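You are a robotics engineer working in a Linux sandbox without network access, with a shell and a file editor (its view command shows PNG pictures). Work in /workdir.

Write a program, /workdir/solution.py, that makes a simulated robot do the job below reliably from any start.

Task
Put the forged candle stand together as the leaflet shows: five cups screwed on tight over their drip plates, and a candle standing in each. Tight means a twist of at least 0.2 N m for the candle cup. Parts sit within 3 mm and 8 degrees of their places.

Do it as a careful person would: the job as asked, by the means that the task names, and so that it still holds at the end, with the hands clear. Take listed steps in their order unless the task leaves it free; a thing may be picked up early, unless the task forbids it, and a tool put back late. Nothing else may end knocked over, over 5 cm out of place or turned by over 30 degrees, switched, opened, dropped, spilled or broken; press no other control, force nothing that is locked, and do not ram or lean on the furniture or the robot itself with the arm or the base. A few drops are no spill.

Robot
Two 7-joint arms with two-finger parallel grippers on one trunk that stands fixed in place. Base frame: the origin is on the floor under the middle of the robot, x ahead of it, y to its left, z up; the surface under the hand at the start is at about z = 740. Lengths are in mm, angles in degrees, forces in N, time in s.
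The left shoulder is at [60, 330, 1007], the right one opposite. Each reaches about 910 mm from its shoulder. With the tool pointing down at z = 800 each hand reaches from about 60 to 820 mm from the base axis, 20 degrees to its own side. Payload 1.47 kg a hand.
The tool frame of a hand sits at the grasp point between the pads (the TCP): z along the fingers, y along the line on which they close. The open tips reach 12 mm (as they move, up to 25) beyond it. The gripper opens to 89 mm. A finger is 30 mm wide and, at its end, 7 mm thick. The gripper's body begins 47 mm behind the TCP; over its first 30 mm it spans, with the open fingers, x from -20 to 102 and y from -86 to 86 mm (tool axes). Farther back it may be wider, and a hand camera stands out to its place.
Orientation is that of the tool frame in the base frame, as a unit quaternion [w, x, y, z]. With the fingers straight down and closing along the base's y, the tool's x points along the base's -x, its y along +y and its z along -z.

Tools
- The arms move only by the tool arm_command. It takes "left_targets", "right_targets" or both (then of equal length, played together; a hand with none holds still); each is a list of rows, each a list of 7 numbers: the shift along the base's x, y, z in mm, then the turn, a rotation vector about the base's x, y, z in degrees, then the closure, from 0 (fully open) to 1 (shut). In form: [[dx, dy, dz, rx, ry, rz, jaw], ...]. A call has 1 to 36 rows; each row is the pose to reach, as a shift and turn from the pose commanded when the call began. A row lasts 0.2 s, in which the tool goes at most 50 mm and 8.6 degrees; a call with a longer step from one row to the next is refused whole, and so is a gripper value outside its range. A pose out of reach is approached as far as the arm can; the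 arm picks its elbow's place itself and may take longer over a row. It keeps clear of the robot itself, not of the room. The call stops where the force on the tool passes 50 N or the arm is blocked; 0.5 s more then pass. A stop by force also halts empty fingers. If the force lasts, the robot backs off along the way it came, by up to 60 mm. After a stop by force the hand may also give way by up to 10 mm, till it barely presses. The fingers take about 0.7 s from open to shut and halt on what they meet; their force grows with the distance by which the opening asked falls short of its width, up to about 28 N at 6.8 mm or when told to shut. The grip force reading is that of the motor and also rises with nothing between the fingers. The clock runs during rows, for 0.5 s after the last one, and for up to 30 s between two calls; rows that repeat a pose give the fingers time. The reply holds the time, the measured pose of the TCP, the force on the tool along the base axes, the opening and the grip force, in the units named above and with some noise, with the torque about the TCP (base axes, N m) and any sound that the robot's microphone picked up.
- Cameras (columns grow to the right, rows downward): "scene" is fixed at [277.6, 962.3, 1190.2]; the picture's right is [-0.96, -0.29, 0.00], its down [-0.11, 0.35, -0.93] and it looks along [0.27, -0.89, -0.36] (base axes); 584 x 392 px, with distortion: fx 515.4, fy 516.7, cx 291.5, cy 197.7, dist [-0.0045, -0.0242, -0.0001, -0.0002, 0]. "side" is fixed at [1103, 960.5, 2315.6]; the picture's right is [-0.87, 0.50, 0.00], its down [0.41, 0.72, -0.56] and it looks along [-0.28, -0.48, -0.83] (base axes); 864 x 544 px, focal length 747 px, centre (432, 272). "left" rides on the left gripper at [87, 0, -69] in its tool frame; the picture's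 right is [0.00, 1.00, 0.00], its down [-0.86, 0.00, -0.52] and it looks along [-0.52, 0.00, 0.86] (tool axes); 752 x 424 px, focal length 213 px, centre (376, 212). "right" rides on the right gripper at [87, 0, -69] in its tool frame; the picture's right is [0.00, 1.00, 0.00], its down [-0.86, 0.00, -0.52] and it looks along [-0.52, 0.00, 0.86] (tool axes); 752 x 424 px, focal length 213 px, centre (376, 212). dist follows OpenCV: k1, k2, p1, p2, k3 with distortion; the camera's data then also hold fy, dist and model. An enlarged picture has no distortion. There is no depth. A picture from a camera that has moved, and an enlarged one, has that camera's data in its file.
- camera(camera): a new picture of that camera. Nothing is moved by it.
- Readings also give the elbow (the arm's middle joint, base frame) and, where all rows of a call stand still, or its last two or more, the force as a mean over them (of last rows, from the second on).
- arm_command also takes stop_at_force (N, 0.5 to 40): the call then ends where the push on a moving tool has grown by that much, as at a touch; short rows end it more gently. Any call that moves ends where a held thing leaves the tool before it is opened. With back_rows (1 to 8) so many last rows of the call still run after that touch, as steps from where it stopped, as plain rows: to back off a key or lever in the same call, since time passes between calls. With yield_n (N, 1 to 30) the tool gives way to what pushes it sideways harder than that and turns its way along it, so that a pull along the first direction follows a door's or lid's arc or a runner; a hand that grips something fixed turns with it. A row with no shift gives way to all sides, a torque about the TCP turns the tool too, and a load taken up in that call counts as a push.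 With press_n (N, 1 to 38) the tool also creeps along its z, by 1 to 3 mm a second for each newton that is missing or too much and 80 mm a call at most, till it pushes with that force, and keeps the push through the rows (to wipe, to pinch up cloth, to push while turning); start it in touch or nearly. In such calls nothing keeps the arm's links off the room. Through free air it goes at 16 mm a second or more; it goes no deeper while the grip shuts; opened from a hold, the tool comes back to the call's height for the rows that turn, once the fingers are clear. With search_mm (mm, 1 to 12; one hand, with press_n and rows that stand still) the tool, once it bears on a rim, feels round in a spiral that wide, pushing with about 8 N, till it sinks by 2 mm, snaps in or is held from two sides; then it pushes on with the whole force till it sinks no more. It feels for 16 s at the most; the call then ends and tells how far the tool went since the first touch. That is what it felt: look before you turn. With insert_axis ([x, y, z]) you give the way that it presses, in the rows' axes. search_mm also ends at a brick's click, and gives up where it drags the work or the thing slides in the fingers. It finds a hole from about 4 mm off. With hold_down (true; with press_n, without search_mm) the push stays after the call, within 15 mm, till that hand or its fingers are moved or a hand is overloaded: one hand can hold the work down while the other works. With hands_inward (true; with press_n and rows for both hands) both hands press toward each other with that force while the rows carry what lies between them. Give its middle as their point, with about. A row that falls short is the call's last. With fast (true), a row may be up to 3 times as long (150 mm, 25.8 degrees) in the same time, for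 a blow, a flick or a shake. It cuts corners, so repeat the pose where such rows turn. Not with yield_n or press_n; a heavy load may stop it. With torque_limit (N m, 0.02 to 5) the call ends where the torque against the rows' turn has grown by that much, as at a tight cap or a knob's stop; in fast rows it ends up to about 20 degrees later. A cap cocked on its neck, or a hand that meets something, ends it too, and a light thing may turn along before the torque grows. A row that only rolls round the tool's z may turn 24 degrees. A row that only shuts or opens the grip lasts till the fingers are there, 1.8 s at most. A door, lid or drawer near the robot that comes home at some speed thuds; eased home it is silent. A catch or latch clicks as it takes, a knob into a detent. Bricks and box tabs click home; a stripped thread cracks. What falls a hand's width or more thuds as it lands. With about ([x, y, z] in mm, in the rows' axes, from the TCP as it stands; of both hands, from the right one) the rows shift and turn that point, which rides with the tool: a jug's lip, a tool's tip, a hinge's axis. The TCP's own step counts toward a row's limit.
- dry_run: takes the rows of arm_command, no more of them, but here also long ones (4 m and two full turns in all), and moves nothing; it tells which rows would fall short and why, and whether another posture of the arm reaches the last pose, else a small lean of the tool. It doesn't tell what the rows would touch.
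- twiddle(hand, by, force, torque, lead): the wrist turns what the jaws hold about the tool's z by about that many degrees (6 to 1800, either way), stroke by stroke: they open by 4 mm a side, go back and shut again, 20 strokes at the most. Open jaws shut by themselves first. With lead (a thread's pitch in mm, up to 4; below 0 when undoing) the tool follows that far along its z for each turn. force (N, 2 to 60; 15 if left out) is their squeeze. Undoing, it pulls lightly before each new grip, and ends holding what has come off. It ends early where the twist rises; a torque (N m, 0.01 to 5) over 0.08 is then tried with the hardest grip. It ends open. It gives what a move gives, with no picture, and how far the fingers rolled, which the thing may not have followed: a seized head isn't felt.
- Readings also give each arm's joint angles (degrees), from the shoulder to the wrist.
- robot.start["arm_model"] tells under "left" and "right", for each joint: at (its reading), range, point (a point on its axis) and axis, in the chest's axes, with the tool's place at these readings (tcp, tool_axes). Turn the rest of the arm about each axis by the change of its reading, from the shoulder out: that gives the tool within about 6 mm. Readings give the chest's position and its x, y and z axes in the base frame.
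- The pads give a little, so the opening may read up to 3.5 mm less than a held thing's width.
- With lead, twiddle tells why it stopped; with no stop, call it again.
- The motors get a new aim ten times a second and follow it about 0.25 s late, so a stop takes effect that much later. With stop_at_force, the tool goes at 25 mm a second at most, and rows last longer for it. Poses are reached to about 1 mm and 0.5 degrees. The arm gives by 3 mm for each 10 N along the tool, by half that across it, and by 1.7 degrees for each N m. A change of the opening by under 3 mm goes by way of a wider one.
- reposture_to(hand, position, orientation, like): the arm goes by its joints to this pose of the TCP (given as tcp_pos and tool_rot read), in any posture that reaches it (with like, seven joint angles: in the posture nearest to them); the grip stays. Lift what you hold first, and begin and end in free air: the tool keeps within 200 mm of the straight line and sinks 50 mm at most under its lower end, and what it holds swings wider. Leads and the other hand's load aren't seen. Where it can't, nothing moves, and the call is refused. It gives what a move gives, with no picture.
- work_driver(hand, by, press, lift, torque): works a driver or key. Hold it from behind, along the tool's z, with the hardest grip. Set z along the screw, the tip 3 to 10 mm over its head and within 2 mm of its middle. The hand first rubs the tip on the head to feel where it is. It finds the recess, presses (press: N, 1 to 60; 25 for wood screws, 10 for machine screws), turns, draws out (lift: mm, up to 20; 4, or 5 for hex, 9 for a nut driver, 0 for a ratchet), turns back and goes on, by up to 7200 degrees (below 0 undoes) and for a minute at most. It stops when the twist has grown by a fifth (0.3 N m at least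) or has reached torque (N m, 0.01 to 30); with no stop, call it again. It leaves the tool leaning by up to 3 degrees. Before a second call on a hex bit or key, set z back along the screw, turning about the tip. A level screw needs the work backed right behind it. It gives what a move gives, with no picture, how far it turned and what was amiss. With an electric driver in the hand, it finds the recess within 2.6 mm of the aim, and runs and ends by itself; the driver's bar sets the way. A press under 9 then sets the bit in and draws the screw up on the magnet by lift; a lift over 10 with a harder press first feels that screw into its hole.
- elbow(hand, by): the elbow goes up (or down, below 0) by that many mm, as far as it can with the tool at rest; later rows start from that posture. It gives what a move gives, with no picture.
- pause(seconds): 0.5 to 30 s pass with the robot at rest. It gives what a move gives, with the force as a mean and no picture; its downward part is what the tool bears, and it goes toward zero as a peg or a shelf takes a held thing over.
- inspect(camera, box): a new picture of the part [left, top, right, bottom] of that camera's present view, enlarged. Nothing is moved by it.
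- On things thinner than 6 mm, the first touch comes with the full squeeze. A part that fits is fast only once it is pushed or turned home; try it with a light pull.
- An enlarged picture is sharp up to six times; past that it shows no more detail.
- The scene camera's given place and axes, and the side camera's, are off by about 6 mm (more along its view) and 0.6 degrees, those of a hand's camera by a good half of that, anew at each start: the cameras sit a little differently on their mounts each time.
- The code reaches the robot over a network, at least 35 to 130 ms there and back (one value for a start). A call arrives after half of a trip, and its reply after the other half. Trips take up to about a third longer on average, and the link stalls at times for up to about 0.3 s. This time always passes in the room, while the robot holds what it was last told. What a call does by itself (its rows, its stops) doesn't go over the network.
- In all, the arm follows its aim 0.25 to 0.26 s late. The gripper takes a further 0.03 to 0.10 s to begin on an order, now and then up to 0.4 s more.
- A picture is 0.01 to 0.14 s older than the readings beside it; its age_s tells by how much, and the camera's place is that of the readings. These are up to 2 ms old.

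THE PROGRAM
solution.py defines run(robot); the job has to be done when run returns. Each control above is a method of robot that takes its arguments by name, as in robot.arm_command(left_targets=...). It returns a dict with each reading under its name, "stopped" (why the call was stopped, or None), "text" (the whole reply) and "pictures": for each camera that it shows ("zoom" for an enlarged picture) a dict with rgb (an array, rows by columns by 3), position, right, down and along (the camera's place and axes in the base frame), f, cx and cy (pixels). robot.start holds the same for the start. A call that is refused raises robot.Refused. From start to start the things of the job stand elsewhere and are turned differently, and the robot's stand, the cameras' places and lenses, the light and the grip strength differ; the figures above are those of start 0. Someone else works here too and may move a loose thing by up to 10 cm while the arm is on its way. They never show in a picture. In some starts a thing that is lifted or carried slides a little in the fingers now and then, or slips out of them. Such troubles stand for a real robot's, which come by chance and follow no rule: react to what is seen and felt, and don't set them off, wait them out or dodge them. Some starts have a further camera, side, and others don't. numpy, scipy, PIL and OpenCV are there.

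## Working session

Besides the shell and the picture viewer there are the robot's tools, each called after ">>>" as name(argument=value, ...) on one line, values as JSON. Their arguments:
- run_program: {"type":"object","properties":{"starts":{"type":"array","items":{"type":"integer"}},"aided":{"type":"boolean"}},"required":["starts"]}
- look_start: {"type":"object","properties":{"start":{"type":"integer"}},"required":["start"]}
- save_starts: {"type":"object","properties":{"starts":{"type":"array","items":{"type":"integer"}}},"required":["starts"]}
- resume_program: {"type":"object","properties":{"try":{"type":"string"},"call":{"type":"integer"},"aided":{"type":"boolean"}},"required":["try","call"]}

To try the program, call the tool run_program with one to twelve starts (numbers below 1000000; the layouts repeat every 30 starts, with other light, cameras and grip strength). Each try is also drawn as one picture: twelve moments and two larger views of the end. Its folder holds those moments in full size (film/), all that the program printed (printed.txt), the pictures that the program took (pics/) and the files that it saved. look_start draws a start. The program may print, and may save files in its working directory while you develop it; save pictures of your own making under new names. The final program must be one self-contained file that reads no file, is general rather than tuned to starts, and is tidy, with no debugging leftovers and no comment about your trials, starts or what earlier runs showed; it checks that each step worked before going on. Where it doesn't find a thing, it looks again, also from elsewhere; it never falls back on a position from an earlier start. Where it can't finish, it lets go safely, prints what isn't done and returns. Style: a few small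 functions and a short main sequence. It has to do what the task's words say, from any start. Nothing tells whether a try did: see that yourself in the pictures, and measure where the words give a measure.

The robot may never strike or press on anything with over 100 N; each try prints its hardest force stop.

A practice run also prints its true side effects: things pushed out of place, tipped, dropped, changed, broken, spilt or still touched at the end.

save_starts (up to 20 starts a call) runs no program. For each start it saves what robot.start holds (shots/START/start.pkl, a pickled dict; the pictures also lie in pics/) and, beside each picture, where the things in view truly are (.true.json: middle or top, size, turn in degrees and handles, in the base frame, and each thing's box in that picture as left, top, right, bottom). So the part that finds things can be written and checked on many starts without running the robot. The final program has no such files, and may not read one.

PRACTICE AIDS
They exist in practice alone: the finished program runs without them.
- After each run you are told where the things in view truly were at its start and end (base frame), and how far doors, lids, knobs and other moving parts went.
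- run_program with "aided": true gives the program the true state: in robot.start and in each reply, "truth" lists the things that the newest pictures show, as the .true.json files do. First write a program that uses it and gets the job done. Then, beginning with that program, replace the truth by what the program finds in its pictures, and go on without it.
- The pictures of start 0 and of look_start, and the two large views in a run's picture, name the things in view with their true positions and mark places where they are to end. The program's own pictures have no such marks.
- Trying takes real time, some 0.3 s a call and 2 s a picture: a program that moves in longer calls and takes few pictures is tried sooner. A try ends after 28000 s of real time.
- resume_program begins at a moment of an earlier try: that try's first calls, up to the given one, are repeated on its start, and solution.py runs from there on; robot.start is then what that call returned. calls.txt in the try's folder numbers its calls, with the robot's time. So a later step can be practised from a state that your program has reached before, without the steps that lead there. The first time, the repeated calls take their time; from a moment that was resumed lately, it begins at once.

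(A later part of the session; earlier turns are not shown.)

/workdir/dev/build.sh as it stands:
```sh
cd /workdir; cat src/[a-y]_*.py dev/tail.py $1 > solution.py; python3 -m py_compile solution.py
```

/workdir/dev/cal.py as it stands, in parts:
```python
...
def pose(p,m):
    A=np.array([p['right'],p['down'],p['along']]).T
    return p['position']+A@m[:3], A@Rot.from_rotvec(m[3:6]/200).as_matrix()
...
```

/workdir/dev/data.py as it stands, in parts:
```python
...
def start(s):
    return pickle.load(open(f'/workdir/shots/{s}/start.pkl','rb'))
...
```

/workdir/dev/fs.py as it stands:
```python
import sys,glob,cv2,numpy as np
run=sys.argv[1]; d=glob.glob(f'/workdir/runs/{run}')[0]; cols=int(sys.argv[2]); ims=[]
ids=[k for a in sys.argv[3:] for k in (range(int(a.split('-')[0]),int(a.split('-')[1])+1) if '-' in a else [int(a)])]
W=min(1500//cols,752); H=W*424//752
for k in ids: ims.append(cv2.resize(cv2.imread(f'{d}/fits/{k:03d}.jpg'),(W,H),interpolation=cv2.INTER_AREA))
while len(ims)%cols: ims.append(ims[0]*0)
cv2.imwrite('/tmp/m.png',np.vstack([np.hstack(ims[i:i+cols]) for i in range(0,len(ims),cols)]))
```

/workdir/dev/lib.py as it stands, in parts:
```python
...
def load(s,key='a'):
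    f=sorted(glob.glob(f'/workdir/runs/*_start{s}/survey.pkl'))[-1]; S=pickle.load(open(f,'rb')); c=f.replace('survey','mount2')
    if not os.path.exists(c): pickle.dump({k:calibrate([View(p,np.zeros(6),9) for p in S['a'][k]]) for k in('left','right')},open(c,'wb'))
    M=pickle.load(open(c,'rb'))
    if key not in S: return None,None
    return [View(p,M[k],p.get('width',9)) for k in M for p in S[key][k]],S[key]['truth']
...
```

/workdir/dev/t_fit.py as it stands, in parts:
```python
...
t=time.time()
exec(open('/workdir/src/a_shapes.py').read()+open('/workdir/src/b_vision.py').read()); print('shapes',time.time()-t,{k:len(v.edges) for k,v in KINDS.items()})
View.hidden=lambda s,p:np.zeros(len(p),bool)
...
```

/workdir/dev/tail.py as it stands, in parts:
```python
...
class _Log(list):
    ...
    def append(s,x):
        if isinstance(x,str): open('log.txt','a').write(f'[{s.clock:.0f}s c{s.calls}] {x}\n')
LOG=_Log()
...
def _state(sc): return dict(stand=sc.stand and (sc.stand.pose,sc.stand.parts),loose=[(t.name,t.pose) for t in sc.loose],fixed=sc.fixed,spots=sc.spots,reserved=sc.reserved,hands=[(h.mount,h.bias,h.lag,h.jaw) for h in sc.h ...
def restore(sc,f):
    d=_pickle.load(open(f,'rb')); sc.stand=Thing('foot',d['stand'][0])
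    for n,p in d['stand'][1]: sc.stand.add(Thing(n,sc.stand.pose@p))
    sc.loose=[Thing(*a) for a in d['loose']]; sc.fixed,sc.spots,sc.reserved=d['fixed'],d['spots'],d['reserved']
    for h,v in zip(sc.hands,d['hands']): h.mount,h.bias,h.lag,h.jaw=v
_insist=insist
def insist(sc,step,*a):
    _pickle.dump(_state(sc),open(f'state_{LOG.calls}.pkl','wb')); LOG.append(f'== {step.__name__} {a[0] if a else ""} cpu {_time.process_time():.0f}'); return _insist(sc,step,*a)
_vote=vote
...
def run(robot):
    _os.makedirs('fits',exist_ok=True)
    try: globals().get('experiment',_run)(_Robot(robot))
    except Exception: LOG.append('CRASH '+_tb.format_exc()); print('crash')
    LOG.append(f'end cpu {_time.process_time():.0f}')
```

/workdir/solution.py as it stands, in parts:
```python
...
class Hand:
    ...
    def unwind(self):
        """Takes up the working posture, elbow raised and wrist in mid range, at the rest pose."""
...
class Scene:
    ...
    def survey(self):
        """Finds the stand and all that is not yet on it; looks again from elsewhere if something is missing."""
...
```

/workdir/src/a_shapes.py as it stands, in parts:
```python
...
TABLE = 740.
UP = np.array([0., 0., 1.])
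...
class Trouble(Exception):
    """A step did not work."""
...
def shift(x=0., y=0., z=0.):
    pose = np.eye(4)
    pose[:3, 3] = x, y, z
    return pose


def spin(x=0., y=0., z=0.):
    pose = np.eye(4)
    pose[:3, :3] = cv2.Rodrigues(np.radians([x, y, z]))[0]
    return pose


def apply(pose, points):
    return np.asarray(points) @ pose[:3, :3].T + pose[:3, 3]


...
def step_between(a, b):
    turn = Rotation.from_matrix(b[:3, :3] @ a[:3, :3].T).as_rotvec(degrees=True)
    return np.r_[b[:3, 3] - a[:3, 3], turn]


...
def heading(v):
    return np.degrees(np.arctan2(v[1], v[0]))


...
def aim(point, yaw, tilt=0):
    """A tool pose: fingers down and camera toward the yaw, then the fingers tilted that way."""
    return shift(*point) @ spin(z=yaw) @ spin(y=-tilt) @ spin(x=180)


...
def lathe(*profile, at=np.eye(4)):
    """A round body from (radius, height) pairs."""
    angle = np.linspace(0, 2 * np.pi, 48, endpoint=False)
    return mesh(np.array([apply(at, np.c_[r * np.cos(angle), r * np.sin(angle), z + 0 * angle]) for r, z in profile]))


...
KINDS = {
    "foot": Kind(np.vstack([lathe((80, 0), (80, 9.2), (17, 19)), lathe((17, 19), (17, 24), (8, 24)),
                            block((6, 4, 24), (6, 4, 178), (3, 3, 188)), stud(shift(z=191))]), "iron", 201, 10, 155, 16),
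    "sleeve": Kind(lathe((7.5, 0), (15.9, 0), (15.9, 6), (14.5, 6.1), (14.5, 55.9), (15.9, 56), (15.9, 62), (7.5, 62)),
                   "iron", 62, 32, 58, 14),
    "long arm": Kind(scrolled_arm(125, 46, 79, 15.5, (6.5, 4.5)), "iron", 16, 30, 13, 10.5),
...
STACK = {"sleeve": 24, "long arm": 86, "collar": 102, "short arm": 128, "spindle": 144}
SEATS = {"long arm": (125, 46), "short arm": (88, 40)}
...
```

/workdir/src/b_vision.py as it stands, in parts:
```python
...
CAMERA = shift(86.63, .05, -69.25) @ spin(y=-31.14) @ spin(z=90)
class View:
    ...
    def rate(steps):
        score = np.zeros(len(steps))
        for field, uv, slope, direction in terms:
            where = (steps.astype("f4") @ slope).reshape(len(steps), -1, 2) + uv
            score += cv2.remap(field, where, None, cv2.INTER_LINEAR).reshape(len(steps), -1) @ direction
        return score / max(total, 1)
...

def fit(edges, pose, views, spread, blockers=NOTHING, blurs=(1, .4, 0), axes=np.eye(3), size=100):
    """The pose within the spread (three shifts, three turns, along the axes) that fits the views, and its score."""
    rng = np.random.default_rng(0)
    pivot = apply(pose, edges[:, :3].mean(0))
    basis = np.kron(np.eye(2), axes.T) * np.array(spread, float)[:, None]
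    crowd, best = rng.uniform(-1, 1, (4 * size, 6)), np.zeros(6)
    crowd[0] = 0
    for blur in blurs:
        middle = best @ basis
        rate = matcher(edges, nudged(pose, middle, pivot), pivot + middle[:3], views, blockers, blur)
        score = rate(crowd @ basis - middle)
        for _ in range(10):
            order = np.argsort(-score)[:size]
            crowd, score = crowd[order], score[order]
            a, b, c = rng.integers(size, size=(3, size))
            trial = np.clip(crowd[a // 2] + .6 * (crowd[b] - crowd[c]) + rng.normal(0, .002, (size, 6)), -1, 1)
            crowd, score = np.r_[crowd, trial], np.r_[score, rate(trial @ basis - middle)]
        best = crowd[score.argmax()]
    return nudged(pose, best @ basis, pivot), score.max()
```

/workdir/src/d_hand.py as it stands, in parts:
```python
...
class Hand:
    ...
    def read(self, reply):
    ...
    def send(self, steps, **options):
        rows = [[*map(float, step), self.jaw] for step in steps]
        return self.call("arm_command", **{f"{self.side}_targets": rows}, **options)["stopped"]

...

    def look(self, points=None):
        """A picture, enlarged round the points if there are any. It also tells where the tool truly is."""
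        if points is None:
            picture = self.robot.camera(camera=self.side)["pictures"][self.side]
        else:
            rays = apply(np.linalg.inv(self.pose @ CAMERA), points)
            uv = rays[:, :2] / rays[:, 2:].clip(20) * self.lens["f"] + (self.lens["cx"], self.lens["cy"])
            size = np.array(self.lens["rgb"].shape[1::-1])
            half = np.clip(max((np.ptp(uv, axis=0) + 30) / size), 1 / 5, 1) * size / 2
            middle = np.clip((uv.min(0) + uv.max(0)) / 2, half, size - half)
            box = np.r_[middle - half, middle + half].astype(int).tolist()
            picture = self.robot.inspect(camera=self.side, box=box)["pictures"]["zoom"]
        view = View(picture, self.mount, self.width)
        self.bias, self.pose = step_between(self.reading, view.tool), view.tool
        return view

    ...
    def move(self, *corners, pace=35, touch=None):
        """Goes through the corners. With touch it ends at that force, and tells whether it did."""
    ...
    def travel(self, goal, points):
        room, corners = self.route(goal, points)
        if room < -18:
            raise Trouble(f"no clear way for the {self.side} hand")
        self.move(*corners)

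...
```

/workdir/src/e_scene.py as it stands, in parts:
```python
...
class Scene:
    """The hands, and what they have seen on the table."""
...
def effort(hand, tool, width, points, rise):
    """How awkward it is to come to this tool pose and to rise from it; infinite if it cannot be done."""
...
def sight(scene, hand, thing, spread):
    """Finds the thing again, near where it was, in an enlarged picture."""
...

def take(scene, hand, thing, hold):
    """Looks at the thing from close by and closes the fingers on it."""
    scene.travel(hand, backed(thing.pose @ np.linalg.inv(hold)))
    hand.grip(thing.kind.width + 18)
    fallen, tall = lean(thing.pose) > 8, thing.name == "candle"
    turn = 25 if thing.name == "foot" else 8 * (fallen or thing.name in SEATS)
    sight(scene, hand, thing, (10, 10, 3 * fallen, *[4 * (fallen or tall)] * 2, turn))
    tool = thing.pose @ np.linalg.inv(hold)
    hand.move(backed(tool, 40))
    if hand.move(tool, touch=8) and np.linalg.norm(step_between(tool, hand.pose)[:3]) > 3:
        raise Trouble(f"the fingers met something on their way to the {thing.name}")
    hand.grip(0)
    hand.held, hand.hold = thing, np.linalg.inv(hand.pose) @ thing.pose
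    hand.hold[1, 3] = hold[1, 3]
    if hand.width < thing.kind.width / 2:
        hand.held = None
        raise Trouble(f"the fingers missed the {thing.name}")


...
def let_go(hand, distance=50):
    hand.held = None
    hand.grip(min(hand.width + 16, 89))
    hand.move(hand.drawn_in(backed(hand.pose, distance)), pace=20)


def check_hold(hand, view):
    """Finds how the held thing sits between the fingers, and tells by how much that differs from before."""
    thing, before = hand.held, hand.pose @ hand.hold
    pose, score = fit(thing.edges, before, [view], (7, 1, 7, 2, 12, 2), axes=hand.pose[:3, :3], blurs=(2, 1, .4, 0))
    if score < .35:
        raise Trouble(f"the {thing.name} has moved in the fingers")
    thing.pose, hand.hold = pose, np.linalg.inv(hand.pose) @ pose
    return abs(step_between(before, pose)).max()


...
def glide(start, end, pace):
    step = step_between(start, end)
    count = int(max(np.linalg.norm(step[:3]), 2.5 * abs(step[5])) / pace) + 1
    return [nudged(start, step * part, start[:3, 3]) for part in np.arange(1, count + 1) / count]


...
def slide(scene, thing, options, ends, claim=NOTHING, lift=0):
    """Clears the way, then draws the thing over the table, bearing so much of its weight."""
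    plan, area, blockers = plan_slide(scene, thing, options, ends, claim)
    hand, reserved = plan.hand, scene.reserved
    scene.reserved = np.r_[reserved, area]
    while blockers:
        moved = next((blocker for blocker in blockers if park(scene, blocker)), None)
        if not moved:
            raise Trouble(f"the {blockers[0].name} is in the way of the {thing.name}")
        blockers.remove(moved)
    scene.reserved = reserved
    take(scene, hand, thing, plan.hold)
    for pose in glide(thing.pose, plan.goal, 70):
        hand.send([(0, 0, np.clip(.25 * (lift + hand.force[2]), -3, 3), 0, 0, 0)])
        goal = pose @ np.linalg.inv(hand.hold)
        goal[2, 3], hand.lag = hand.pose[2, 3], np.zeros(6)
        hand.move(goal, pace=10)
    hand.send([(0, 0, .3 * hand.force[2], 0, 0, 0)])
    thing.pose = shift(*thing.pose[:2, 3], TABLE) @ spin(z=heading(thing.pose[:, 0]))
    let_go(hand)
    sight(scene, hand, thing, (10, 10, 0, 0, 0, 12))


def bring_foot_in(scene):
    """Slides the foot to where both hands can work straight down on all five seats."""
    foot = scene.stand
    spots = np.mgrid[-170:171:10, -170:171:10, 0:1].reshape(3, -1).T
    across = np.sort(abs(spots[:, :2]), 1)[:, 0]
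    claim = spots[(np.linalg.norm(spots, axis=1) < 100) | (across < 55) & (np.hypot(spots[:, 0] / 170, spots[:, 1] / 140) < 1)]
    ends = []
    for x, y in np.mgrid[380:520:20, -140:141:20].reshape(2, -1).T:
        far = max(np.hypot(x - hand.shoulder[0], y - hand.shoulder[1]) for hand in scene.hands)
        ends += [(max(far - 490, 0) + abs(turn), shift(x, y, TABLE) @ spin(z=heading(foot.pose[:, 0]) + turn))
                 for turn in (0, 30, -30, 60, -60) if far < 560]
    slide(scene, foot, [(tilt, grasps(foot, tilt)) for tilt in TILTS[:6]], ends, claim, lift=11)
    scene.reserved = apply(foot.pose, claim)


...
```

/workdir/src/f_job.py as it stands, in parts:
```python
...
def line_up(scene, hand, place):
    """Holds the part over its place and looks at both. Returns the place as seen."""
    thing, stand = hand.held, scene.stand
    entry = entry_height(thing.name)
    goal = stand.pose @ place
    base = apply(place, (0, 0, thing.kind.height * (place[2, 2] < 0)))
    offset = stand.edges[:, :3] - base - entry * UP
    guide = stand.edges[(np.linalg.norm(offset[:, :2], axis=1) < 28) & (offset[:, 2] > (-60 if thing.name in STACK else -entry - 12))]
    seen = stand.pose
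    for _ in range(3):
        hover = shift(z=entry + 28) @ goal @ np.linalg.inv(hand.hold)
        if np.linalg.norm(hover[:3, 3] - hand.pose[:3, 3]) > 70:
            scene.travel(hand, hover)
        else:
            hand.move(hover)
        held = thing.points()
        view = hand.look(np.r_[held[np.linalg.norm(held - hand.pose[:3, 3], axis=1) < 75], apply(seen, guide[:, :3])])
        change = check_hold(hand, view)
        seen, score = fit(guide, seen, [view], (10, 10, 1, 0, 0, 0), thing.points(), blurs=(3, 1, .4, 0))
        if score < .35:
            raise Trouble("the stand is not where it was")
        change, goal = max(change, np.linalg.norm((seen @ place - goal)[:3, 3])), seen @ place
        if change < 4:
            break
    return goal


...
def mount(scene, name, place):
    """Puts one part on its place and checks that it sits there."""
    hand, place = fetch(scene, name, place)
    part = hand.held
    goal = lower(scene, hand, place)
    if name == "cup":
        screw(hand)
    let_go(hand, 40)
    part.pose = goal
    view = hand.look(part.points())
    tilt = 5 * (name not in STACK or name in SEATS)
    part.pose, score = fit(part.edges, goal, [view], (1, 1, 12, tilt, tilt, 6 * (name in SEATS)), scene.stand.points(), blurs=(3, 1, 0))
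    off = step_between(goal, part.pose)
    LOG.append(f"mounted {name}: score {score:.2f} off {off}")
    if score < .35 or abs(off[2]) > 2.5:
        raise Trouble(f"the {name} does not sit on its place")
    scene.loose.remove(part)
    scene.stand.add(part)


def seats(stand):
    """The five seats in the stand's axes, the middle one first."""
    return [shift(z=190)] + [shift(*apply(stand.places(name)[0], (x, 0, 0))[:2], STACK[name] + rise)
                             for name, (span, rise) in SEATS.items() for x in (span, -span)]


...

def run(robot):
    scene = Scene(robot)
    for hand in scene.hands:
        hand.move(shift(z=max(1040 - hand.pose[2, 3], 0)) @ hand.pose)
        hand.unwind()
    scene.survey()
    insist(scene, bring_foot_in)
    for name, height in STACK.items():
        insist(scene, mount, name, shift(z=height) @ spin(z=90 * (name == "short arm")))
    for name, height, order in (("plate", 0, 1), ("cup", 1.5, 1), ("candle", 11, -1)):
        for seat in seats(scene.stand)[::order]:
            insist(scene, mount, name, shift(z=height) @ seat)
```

View /tmp/m.png

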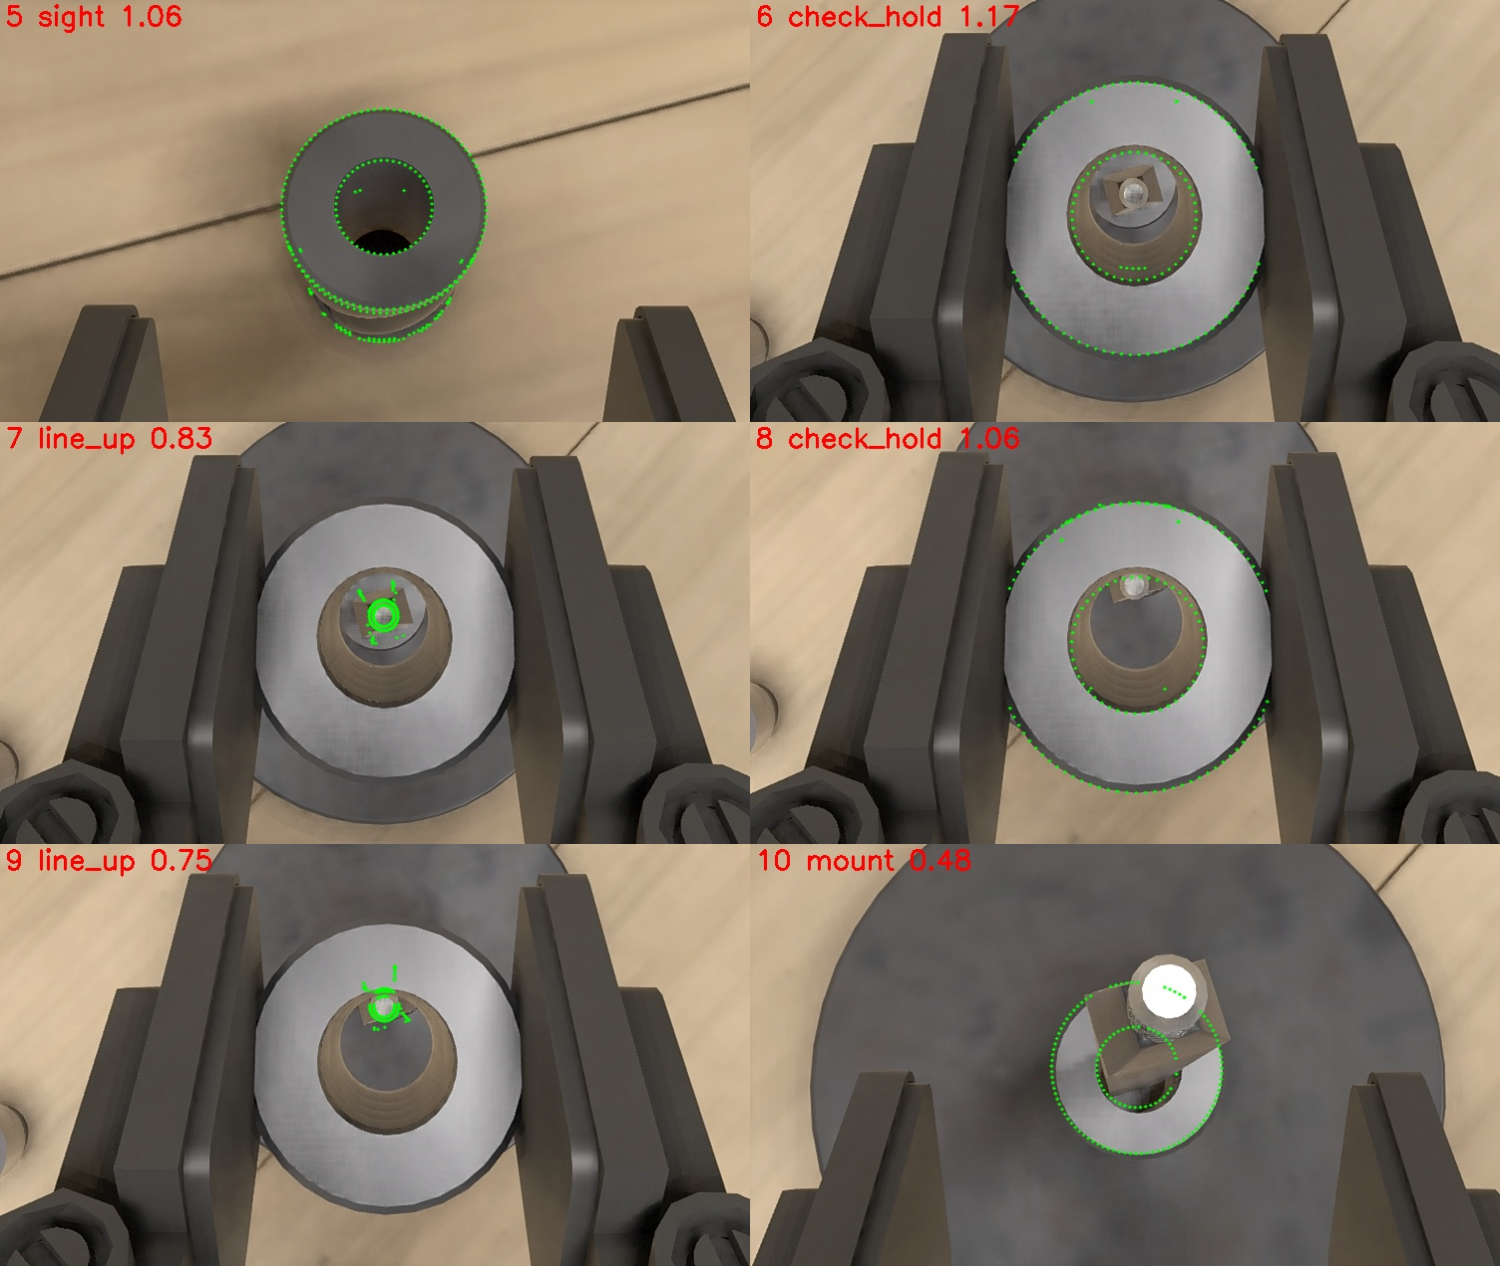

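```bash
cd /workdir && python3 - <<'E'
import re
def sub(f,a,b):
    s=open(f).read(); assert a in s,(f,a); open(f,'w').write(s.replace(a,b,1))
sub('src/a_shapes.py','''lathe((7.5, 0), (15.9, 0), (15.9, 6), (14.5, 6.1), (14.5, 55.9), (15.9, 56), (15.9, 62), (7.5, 62)),
                   "iron", 62, 32, 58, 14)''','''lathe((7.5, 0), (14.9, 0), (15.9, 1), (15.9, 6), (14.5, 6.1), (14.5, 55.9), (15.9, 56), (15.9, 61),
                         (14.9, 62), (7.5, 62)), "iron", 62, 32, 58, 14)''')
sub('src/b_vision.py','''axes=np.eye(3), size=100):
    """The pose within the spread (three shifts, three turns, along the axes) that fits the views, and its score."""''','''axes=np.eye(3), size=100, trust=0):
    """The pose within the spread (three shifts, three turns, along the axes) that fits the views, and its score.

    Going to the end of a spread costs so much trust.
    """''')
sub('src/b_vision.py','score = rate(crowd @ basis - middle)','score = rate(crowd @ basis - middle) - trust * np.sum(crowd ** 2, 1)')
sub('src/b_vision.py','''            crowd, score = np.r_[crowd, trial], np.r_[score, rate(trial @ basis - middle)]''','''            crowd = np.r_[crowd, trial]
            score = np.r_[score, rate(trial @ basis - middle) - trust * np.sum(trial ** 2, 1)]''')
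sub('src/e_scene.py','axes=hand.pose[:3, :3], blurs=(2, 1, .4, 0))','axes=hand.pose[:3, :3], blurs=(2, 1, .4, 0), trust=.1)')
sub('src/e_scene.py','turn = 25 if thing.name == "foot" else 8 * (fallen or thing.name in SEATS)','turn = 8 * (fallen or thing.name in SEATS)')
sub('src/e_scene.py','''def take(scene''','''def watch(scene, point, slant, distance):
    """Takes a camera to where it sees the point from that distance and that angle off the vertical. Returns its hand."""
    points, rated = scene.points(), []
    for yaw, tilt in np.mgrid[0:360:15, 0:51 - slant:25].reshape(2, -1).T:
        eye = point + apply(spin(z=yaw) @ spin(y=slant), distance * UP)
        tool = aim(eye, yaw, tilt) @ shift(*-CAMERA[:3, 3])
        rated += [(tilt + effort(hand, tool, hand.width, points, 0) + np.linalg.norm(step_between(hand.pose, tool)) / 10,
                   hand, tool) for hand in scene.hands]
    cost, hand, tool = min(rated, key=first)
    if cost == np.inf:
        raise Trouble("no hand can look there")
    scene.travel(hand, tool)
    return hand


def look_down_post(scene):
    """Finds how the flat post is turned; only its top shows that well."""
    stand = scene.stand
    top = KINDS["foot"].edges[KINDS["foot"].edges[:, 2] > 177]
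    points = apply(stand.pose, top[:, :3])
    view = watch(scene, points.mean(0), 0, 100).look(points)
    stand.pose, score = fit(top, stand.pose, [view], (6, 6, 0, 0, 0, 90), blurs=(1.5, .8, 0), size=200)
    if score < .4:
        raise Trouble("the post is not where it was")


def take(scene''')
sub('src/e_scene.py','''    for pose in glide(thing.pose, plan.goal, 70):
        hand.send([(0, 0, np.clip(.25 * (lift + hand.force[2]), -3, 3), 0, 0, 0)])
        goal = pose @ np.linalg.inv(hand.hold)
        goal[2, 3], hand.lag = hand.pose[2, 3], np.zeros(6)
        hand.move(goal, pace=10)
    hand.send([(0, 0, .3 * hand.force[2], 0, 0, 0)])
    thing.pose = shift(*thing.pose[:2, 3], TABLE) @ spin(z=heading(thing.pose[:, 0]))
    let_go(hand)
    sight(scene, hand, thing, (10, 10, 0, 0, 0, 12))
''','''    for pose in glide(thing.pose, plan.goal, 70):
        hand.bear(lift)
        goal = pose @ np.linalg.inv(hand.hold)
        goal[2, 3], hand.lag = hand.pose[2, 3], np.zeros(6)
        hand.move(goal, pace=10)
    hand.bear(0)
    thing.pose = shift(*thing.pose[:2, 3], TABLE) @ spin(z=heading(thing.pose[:, 0]))
    let_go(hand)
    sight(scene, hand, thing, (12, 12, 0, 0, 0, 12 * (thing.name in SEATS)))
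''')
sub('src/d_hand.py','''    def look(self''','''    def bear(self, weight):
        """Rises or sinks until the hand bears so much of what it holds."""
        for _ in range(4):
            if abs(weight + self.force[2]) > 1.5:
                self.send([np.r_[UP * np.clip(.4 * (weight + self.force[2]), -3, 3), 0, 0, 0]] * 3)

    def look(self''')
sub('src/e_scene.py','''    foot = scene.stand
    spots''','''    foot = scene.stand
    look_down_post(scene)
    spots''')
sub('src/e_scene.py','''ends, claim, lift=11)
''','''ends, claim, lift=12)
    look_down_post(scene)
''')
sub('src/f_job.py','''    guide = stand.edges[(np.linalg.norm(offset[:, :2], axis=1) < 28) & (offset[:, 2] > (-60 if thing.name in STACK else -entry - 12))]
''','''    guide = stand.edges[(np.linalg.norm(offset[:, :2], axis=1) < 28) & (offset[:, 2] > -entry - 12) | (thing.name in STACK)]
''')
sub('src/f_job.py','''    view = hand.look(part.points())
''','''    view = watch(scene, apply(goal, part.kind.height / 2 * UP), 40, 170).look(part.points())
''')
E
cat > /tmp/x.py <<'E'
def experiment(robot):
    robot.start.setdefault('pictures',{})
    S=_pickle.load(open('/workdir/shots/0/start.pkl','rb')); robot.start=dict(S,**{k:v for k,v in robot.start.items() if k!='pictures'})
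    scene=Scene(robot); restore(scene,'/workdir/runs/016_start0/state_35.pkl')
    job(scene)
E
cat runs/016_start0/calls.txt | sed -n 33,36p; python3 - <<'E'
import json
print(open('/workdir/runs/016_start0/printed.txt').read()[:300])
E
```

```text
33 61.3 s camera
34 63.5 s arm_command
35 63.6 s camera
36 87.5 s arm_command
Trouble: the foot is not where it was
Trouble: the sleeve does not sit on its place
Not found: sleeve
Trouble: no sleeve in sight
Not found: sleeve
Trouble: no sleeve in sight
Not found: sleeve
Trouble: no sleeve in sight
Not found: sleeve
Trouble: no sleeve in sight
crash
```

```bash
cd /workdir && python3 - <<'E'
def sub(f,a,b):
    s=open(f).read(); assert a in s,(f,a); open(f,'w').write(s.replace(a,b,1))
s=open('src/f_job.py').read(); i=s.index('def run(robot)')
open('src/f_job.py','w').write(s[:i]+'''def assemble(scene):
    insist(scene, bring_foot_in)
    for name, height in STACK.items():
        insist(scene, mount, name, shift(z=height) @ spin(z=90 * (name == "short arm")))
    for name, height, order in (("plate", 0, 1), ("cup", 1.5, 1), ("candle", 11, -1)):
        for seat in seats(scene.stand)[::order]:
            insist(scene, mount, name, shift(z=height) @ seat)


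def run(robot):
    scene = Scene(robot)
    for hand in scene.hands:
        hand.move(shift(z=max(1040 - hand.pose[2, 3], 0)) @ hand.pose)
        hand.unwind()
    scene.survey()
    assemble(scene)
''')
sub('dev/tail.py','''def insist(sc,step,*a):
    _pickle.dump(_state(sc),open(f'state_{LOG.calls}.pkl','wb')); LOG.append(f'== {step.__name__} {a[0] if a else ""} cpu {_time.process_time():.0f}'); return _insist(sc,step,*a)''','''STEP=dict(n=-1,first=0,last=99,tries=5)
def insist(sc,step,*a):
    STEP['n']+=1
    if STEP['n']<STEP['first']: return
    if STEP['n']>STEP['last']: raise SystemError('stopped as planned')
    _pickle.dump(dict(_state(sc),step=STEP['n']),open(f'state_{LOG.calls}.pkl','wb')); LOG.append(f'== {STEP["n"]} {step.__name__} {a[0] if a else ""} cpu {_time.process_time():.0f}')
    return step(sc,*a) if STEP['tries']==1 else _insist(sc,step,*a)
def resumed(robot,run,call):
    LOG.calls=call; r=robot.pause(seconds=.5); lens=_pickle.load(open('/workdir/shots/0/start.pkl','rb'))['pictures']; robot.start=dict(r,pictures=lens)
    sc=Scene(robot); f=f'/workdir/runs/{run}/state_{call}.pkl'; restore(sc,f); STEP['first']=_pickle.load(open(f,'rb')).get('step',0)
    for h in sc.hands: h.read(r)
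    return sc''')
sub('dev/tail.py',"LOG.append('CRASH '+_tb.format_exc())","LOG.append('CRASH '+' | '.join(l.strip() for l in _tb.format_exc().split('\\n') if l.startswith(('  File',)) or l[:1].isalpha() or l[:1]=='<')[-400:].replace('File \"solution.py\", ',''))")
E
cat > dev/res.sh <<'E'
# usage: res.sh RUN CALL LAST [TRIES]
cat > /tmp/x.py <<X
def experiment(robot):
    scene=resumed(robot,'$1',$2); STEP['last']=$3; STEP['tries']=${4:-1}
    assemble(scene)
X
sh /workdir/dev/build.sh /tmp/x.py
E
sh dev/res.sh 016_start0 35 21; python3 -c "
import pickle,glob
for s in (0,1,2,5,9): 
    p=pickle.load(open(f'/workdir/shots/{s}/start.pkl','rb'))['pictures']; print([(p[k]['f'],p[k]['cx'],p[k]['cy'],p[k]['rgb'].shape) for k in ('left','right')])"
```

```text
[(213.3, 376.0, 212.0, (424, 752, 3)), (213.3, 376.0, 212.0, (424, 752, 3))]
[(213.3, 376.0, 212.0, (424, 752, 3)), (213.3, 376.0, 212.0, (424, 752, 3))]
[(213.3, 376.0, 212.0, (424, 752, 3)), (213.3, 376.0, 212.0, (424, 752, 3))]
[(213.3, 376.0, 212.0, (424, 752, 3)), (213.3, 376.0, 212.0, (424, 752, 3))]
[(213.3, 376.0, 212.0, (424, 752, 3)), (213.3, 376.0, 212.0, (424, 752, 3))]
```

>>> resume_program(try="016_start0", call=35, aided=true)

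```text
start 0: the program ran to its end; ended at 178 s after 62 calls; force stops 0; side effects: none; picture: runs/017_start0/film.png
truly, at the start (base frame, mm): candle stand foot middle [687.0, 2.0, 840.0], turned -68.0 degrees; twisted sleeve middle [898.0, 204.0, 771.0], turned 28.0 degrees; long scrolled arm middle [771.0, 278.0, 768.0], turned -87.0 degrees; brass collar middle [511.0, 71.0, 753.0], turned -136.0 degrees; short scrolled arm middle [679.0, 440.0, 765.0], turned 91.0 degrees; bright spindle middle [688.0, 252.0, 763.0], turned 15.0 degrees; drip plate middle [585.0, -196.0, 760.0], turned -60.0 degrees; candle middle [521.0, 377.0, 791.0], turned -88.0 degrees; drip plate middle [631.0, -274.0, 760.0], turned -60.0 degrees; candle middle [523.0, 321.0, 791.0], turned -88.0 degrees; drip plate middle [676.0, -351.0, 760.0], turned -60.0 degrees; candle middle [525.0, 265.0, 791.0], turned -88.0 degrees; drip plate middle [677.0, -195.0, 760.0], turned -60.0 degrees; candle middle [527.0, 209.0, 791.0], turned -88.0 degrees; drip plate middle [722.0, -272.0, 760.0], turned -60.0 degrees; candle middle [529.0, 153.0, 791.0], turned -88.0 degrees
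truly, at the end (base frame, mm): candle stand foot middle [402.0, -75.0, 840.0], turned -64.0 degrees; twisted sleeve middle [401.0, -75.0, 795.0], turned -2.0 degrees; long scrolled arm middle [771.0, 278.0, 768.0], turned -87.0 degrees; brass collar middle [511.0, 71.0, 753.0], turned -136.0 degrees; short scrolled arm middle [679.0, 440.0, 765.0], turned 91.0 degrees; bright spindle middle [688.0, 252.0, 763.0], turned 15.0 degrees; drip plate middle [585.0, -196.0, 760.0], turned -60.0 degrees; candle middle [521.0, 377.0, 791.0], turned -88.0 degrees; drip plate middle [631.0, -274.0, 760.0], turned -60.0 degrees; candle middle [523.0, 321.0, 791.0], turned -88.0 degrees; drip plate middle [676.0, -351.0, 760.0], turned -60.0 degrees; candle middle [525.0, 265.0, 791.0], turned -88.0 degrees; drip plate middle [677.0, -195.0, 760.0], turned -60.0 degrees; candle middle [527.0, 209.0, 791.0], turned -88.0 degrees; drip plate middle [722.0, -272.0, 760.0], turned -60.0 degrees; candle middle [529.0, 153.0, 791.0], turned -88.0 degrees
crash
```

```bash
cd /workdir && cut -c1-420 runs/017_start0/log.txt; wc -l runs/017_start0/calls.txt; sed -n 12,32p runs/017_start0/moves.txt | cut -c1-200; python3 dev/fs.py 017* 3 0,2,3,4 2>/dev/null || python3 dev/fs.py 017* 3 0 2-9
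```

```text
[64s c36] == 0 bring_foot_in  cpu 1
[68s c38]   fit#0 look_down_post 0.77 at [689.1   2.3 740. ] moved [ 1.   0.5  0.   0.   0.  -5.8]
[68s c38] take cup left [518.5 -13.1 778.7] yaw -30 tilt 0
[84s c42]   fit#1 sight 0.95 at [518.4 -12.8 740. ] moved [-0.1  0.3  0.   0.   0.   0. ]
[89s c46] put_down cup at [658. 162. 740.]
[98s c51] take foot right [688.4   2.4 907.1] yaw -4 tilt 15
[109s c55]   fit#2 sight 0.87 at [688.6   1.8 740. ] moved [-0.5 -0.5  0.   0.   0.   0. ]
[143s c80]   fit#3 sight 0.89 at [403.4 -75.2 740. ] moved [1.5 1.9 0.  0.  0.  0. ]
[146s c82]   fit#4 look_down_post 0.74 at [403.4 -75.  740. ] moved [ 0.   0.2  0.   0.   0.  -3.3]
[146s c82] == 1 mount sleeve cpu 9
[146s c82] take sleeve left [891.9 205.5 812.3] yaw -15 tilt 45
[157s c86]   fit#5 sight 0.92 at [897.3 204.1 740. ] moved [-0.8  0.3  0.   0.   0.   0. ]
[168s c92]   fit#6 check_hold 0.99 at [404.3 -78.6 970.9] moved [ 2.3 -3.1  1.5 -2.7 -1.9  0.2]
[168s c92]   fit#7 line_up 0.82 at [401.9 -74.3 740.3] moved [-1.5  0.6  0.3  0.   0.   0. ]
[176s c95] lower sleeve: entry 177 end 42.5 left 42.2 miss [-0.1 -0.2 42.2 -0.3 -0.1 -0.3] F [ 0.1 -1.  -1. ]
[178s c97] CRASH Traceback (most recent call last): | line 1244, in run | line 1249, in experiment | line 1160, in assemble | line 1228, in insist | line 1116, in mount | line 836, in watch | <run_path>.Trouble: no hand can look there
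[178s c97] end cpu 10
97 runs/017_start0/calls.txt
[96s c50] left n=1 [0.  0.  0.  0.  0.  0.  0.5] -> [658.6, 162.8, 779.1] w=43.0 F=[-0.9, -0.4, 0.0] T=[-0.03, 0.02, 0.05] q=[ -7  47  30  87 -27  54  16] 
[98s c51] left n=3 [ 0.4 -0.  50.   0.   0.   0.   0.5] -> [659.0, 162.5, 829.9] w=43.0 F=[-0.9, -0.5, 0.4] T=[-0.01, -0.02, -0.01] q=[ -8  42  32  86 -24  59  15] 
[102s c52] left n=20 [-358.9  417.1  231.1    0.2   -0.4   64.9    0.5] -> [299.2, 578.8, 1059.8] w=43.0 F=[-0.1, 0.3, -0.3] T=[0.0, -0.02, -0.01] q=[-52 -26   4 127   2  79   2] 
[108s c53] right n=22 [372.9 583.7 -95.1  -7.  -13.7  45.6   0.9] -> [671.7, 4.3, 965.1] w=9.7 F=[0.0, 0.3, 0.4] T=[0.01, 0.0, -0.03] q=[-123  -44  137   68   23   64   23] 
[109s c54] right n=1 [0.  0.  0.  0.  0.  0.  0.7] -> [671.7, 4.2, 965.0] w=27.5 F=[0.4, 0.5, -0.4] T=[0.03, 0.02, 0.02] q=[-123  -44  137   68   23   64   23] 
[110s c56] right n=1 [  4.8  -0.5 -19.2   0.2   0.1  -0.1   0.7] -> [676.7, 2.8, 945.9] w=27.5 F=[-0.5, -0.7, -0.2] T=[-0.02, 0.0, 0.0] q=[-123  -46  137   69   24   62   22] 
[112s c57] right n=2 [ 10.3  -0.7 -38.8   0.1   0.1  -0.    0.7] -> [686.6, 2.0, 906.4] w=27.5 F=[0.0, 0.2, -0.1] T=[-0.03, 0.01, 0.0] q=[-125  -49  140   69   24   58   22] 
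[113s c58] right n=1 [0. 0. 0. 0. 0. 0. 1.] -> [686.6, 2.2, 906.1] w=14.4 F=[2.4, 1.5, -0.8] T=[0.14, -0.08, 0.13] q=[-125  -49  140   70   24   58   22] 
[114s c59] right n=3 [0. 0. 3. 0. 0. 0. 1.] -> [686.6, 2.2, 906.1] w=14.4 F=[0.8, 0.7, -6.4] T=[0.14, -0.07, 0.12] q=[-125  -49  140   69   24   58   22] 
[116s c60] right n=3 [0.  0.  2.2 0.  0.  0.  1. ] -> [686.7, 2.2, 906.1] w=14.4 F=[0.1, 0.1, -10.9] T=[0.07, -0.07, 0.14] q=[-125  -49  140   69   24   58   22] 
[117s c61] right n=6 [-57.8 -15.9   0.    0.    0.    6.    1. ] -> [631.4, -18.0, 909.5] w=13.3 F=[4.4, -0.9, -14.6] T=[0.0, -0.13, 0.03] q=[-115  -36  136   91   23   49   15] 
[119s c62] right n=3 [-0. -0. -1.  0.  0.  0.  1.] -> [627.6, -14.7, 907.8] w=12.1 F=[-2.0, 0.9, -14.6] T=[0.01, 0.1, 0.01] q=[-115  -36  137   92   23   49   15] 
[120s c63] right n=3 [-0. -0. -1.  0.  0.  0.  1.] -> [627.5, -14.6, 907.8] w=12.1 F=[-3.3, 0.9, -15.5] T=[-0.08, 0.09, -0.03] q=[-115  -36  137   92   23   49   15] 
[121s c64] right n=3 [-0.  -0.  -1.4  0.   0.   0.   1. ] -> [628.0, -14.3, 908.0] w=12.1 F=[-4.4, -0.2, -11.4] T=[0.03, 0.17, -0.05] q=[-115  -36  137   91   23   49   15] 
[123s c65] right n=6 [-56.9 -15.9   0.   -0.3  -0.4   6.3   1. ] -> [574.8, -31.2, 910.1] w=12.1 F=[2.3, 1.7, -12.3] T=[-0.07, -0.04, 0.06] q=[-106  -24  134  108   17   41   13] 
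[125s c66] right n=7 [-61.5 -15.5   0.   -0.    0.6   6.2   1. ] -> [516.4, -46.3, 914.0] w=12.1 F=[6.3, 0.5, -6.3] T=[-0.07, -0.1, 0.05] q=[-97 -11 129 122   6  36  15] 
[126s c67] right n=3 [0.  0.  2.3 0.  0.  0.  1. ] -> [515.3, -46.4, 914.4] w=12.1 F=[4.9, 2.1, -10.9] T=[0.03, -0.21, 0.04] q=[-96 -11 128 123   6  36  15] 
[128s c68] right n=7 [-59.7 -16.8   0.   -0.5   0.3   6.2   1. ] -> [460.8, -60.4, 925.7] w=12.1 F=[9.0, 2.9, 5.4] T=[0.11, -0.33, -0.06] q=[-90   7 126 134 -16  36  27] 
[129s c69] right n=3 [0. 0. 3. 0. 0. 0. 1.] -> [459.1, -60.9, 925.7] w=12.1 F=[8.4, 3.6, 1.6] T=[0.16, -0.2, 0.0] q=[-90   7 126 134 -17  36  27] 
[130s c70] right n=3 [0. 0. 3. 0. 0. 0. 1.] -> [458.3, -62.3, 925.9] w=12.1 F=[7.4, 3.6, -2.4] T=[0.15, -0.25, -0.02] q=[-90   8 126 134 -17  37  27] 
[132s c71] right n=3 [0. 0. 3. 0. 0. 0. 1.] -> [457.6, -63.3, 926.0] w=12.1 F=[7.8, 2.9, -7.5] T=[0.16, -0.19, -0.04] q=[-90   8 126 134 -17  37  28] [ WARN:0@0.071] global loadsave.cpp:275 findDecoder imread_('/workdir/runs/017_start0/fits/008.jpg'): can't open/read file: check file path/integrity
Traceback (most recent call last):
  File "/workdir/dev/fs.py", line 5, in <module>
    for k in ids: ims.append(cv2.resize(cv2.imread(f'{d}/fits/{k:03d}.jpg'),(W,H),interpolation=cv2.INTER_AREA))
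                             ~~~~~~~~~~^^^^^^^^^^^^^^^^^^^^^^^^^^^^^^^^^^^^^^^^^^^^^^^^^^^^^^^^^^^^^^^^^^^^^^^^
cv2.error: OpenCV(4.12.0) /io/opencv/modules/imgproc/src/resize.cpp:4208: error: (-215:Assertion failed) !ssize.empty() in function 'resize'
```

View /tmp/m.png

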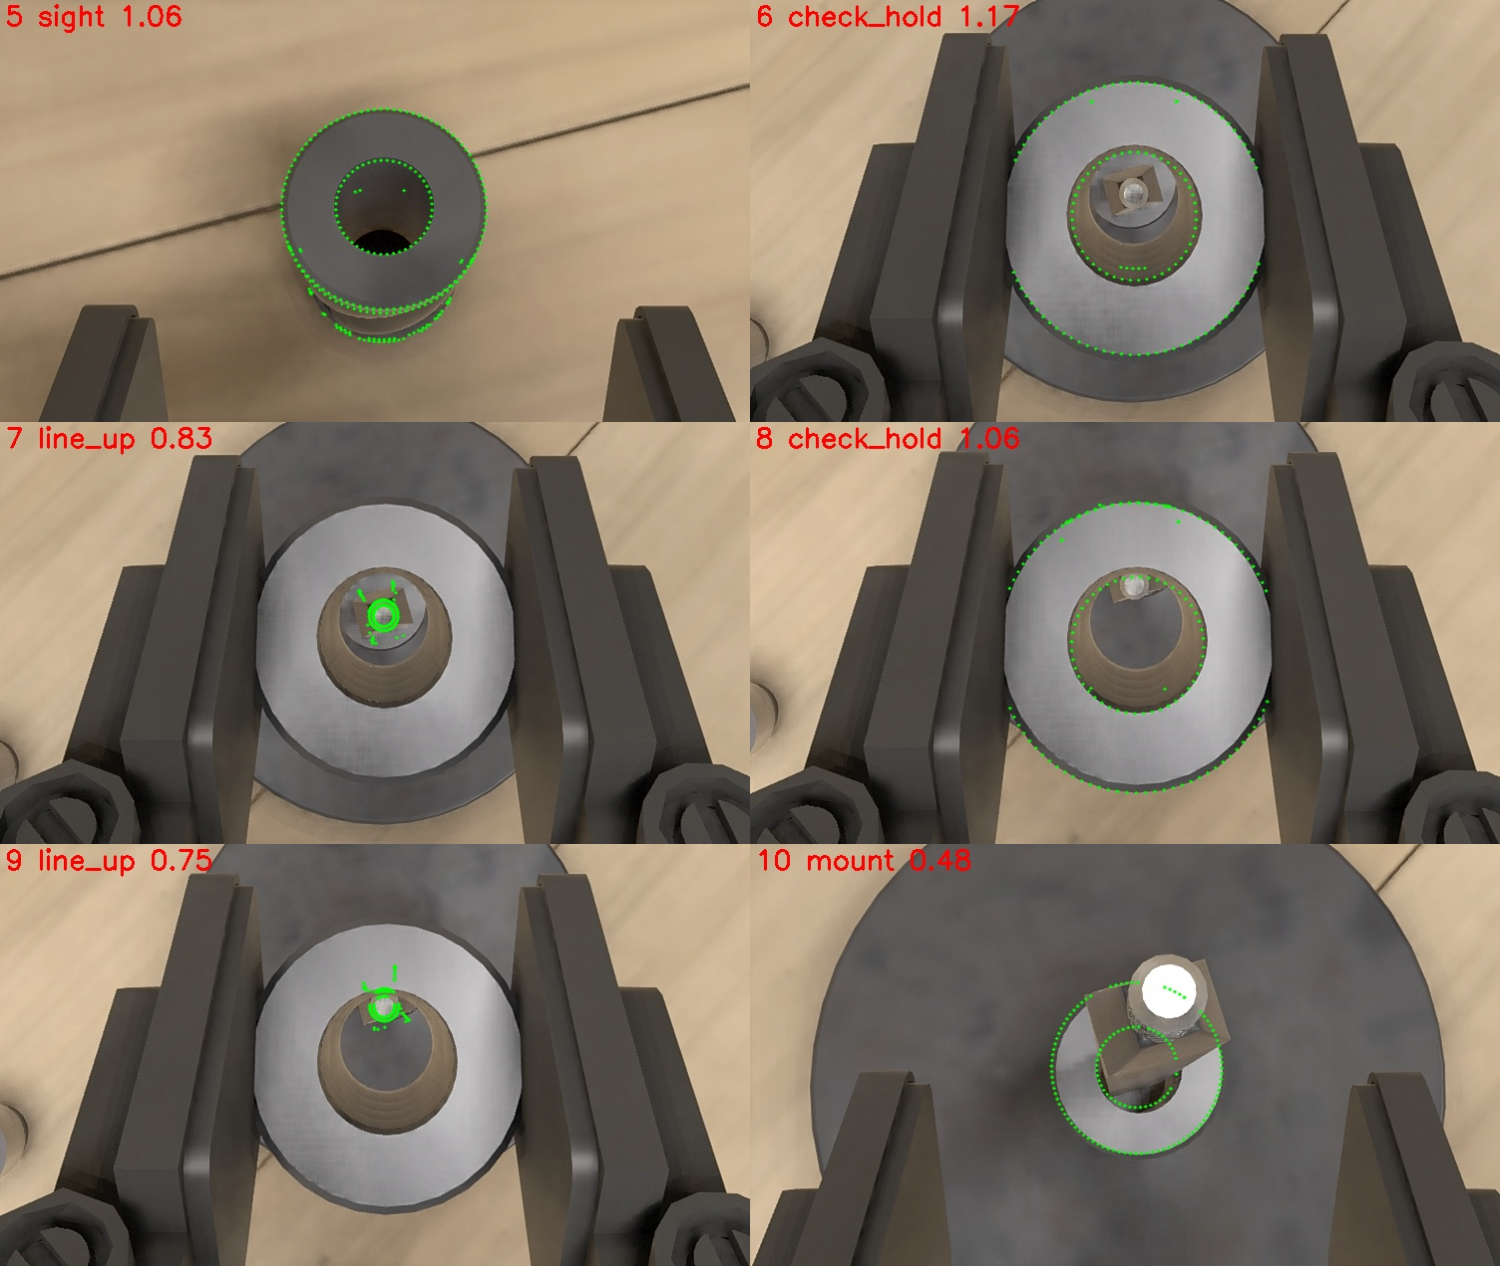

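```bash
cd /workdir && python3 dev/fs.py 017* 2 0 4
```

```text
(no output)
```

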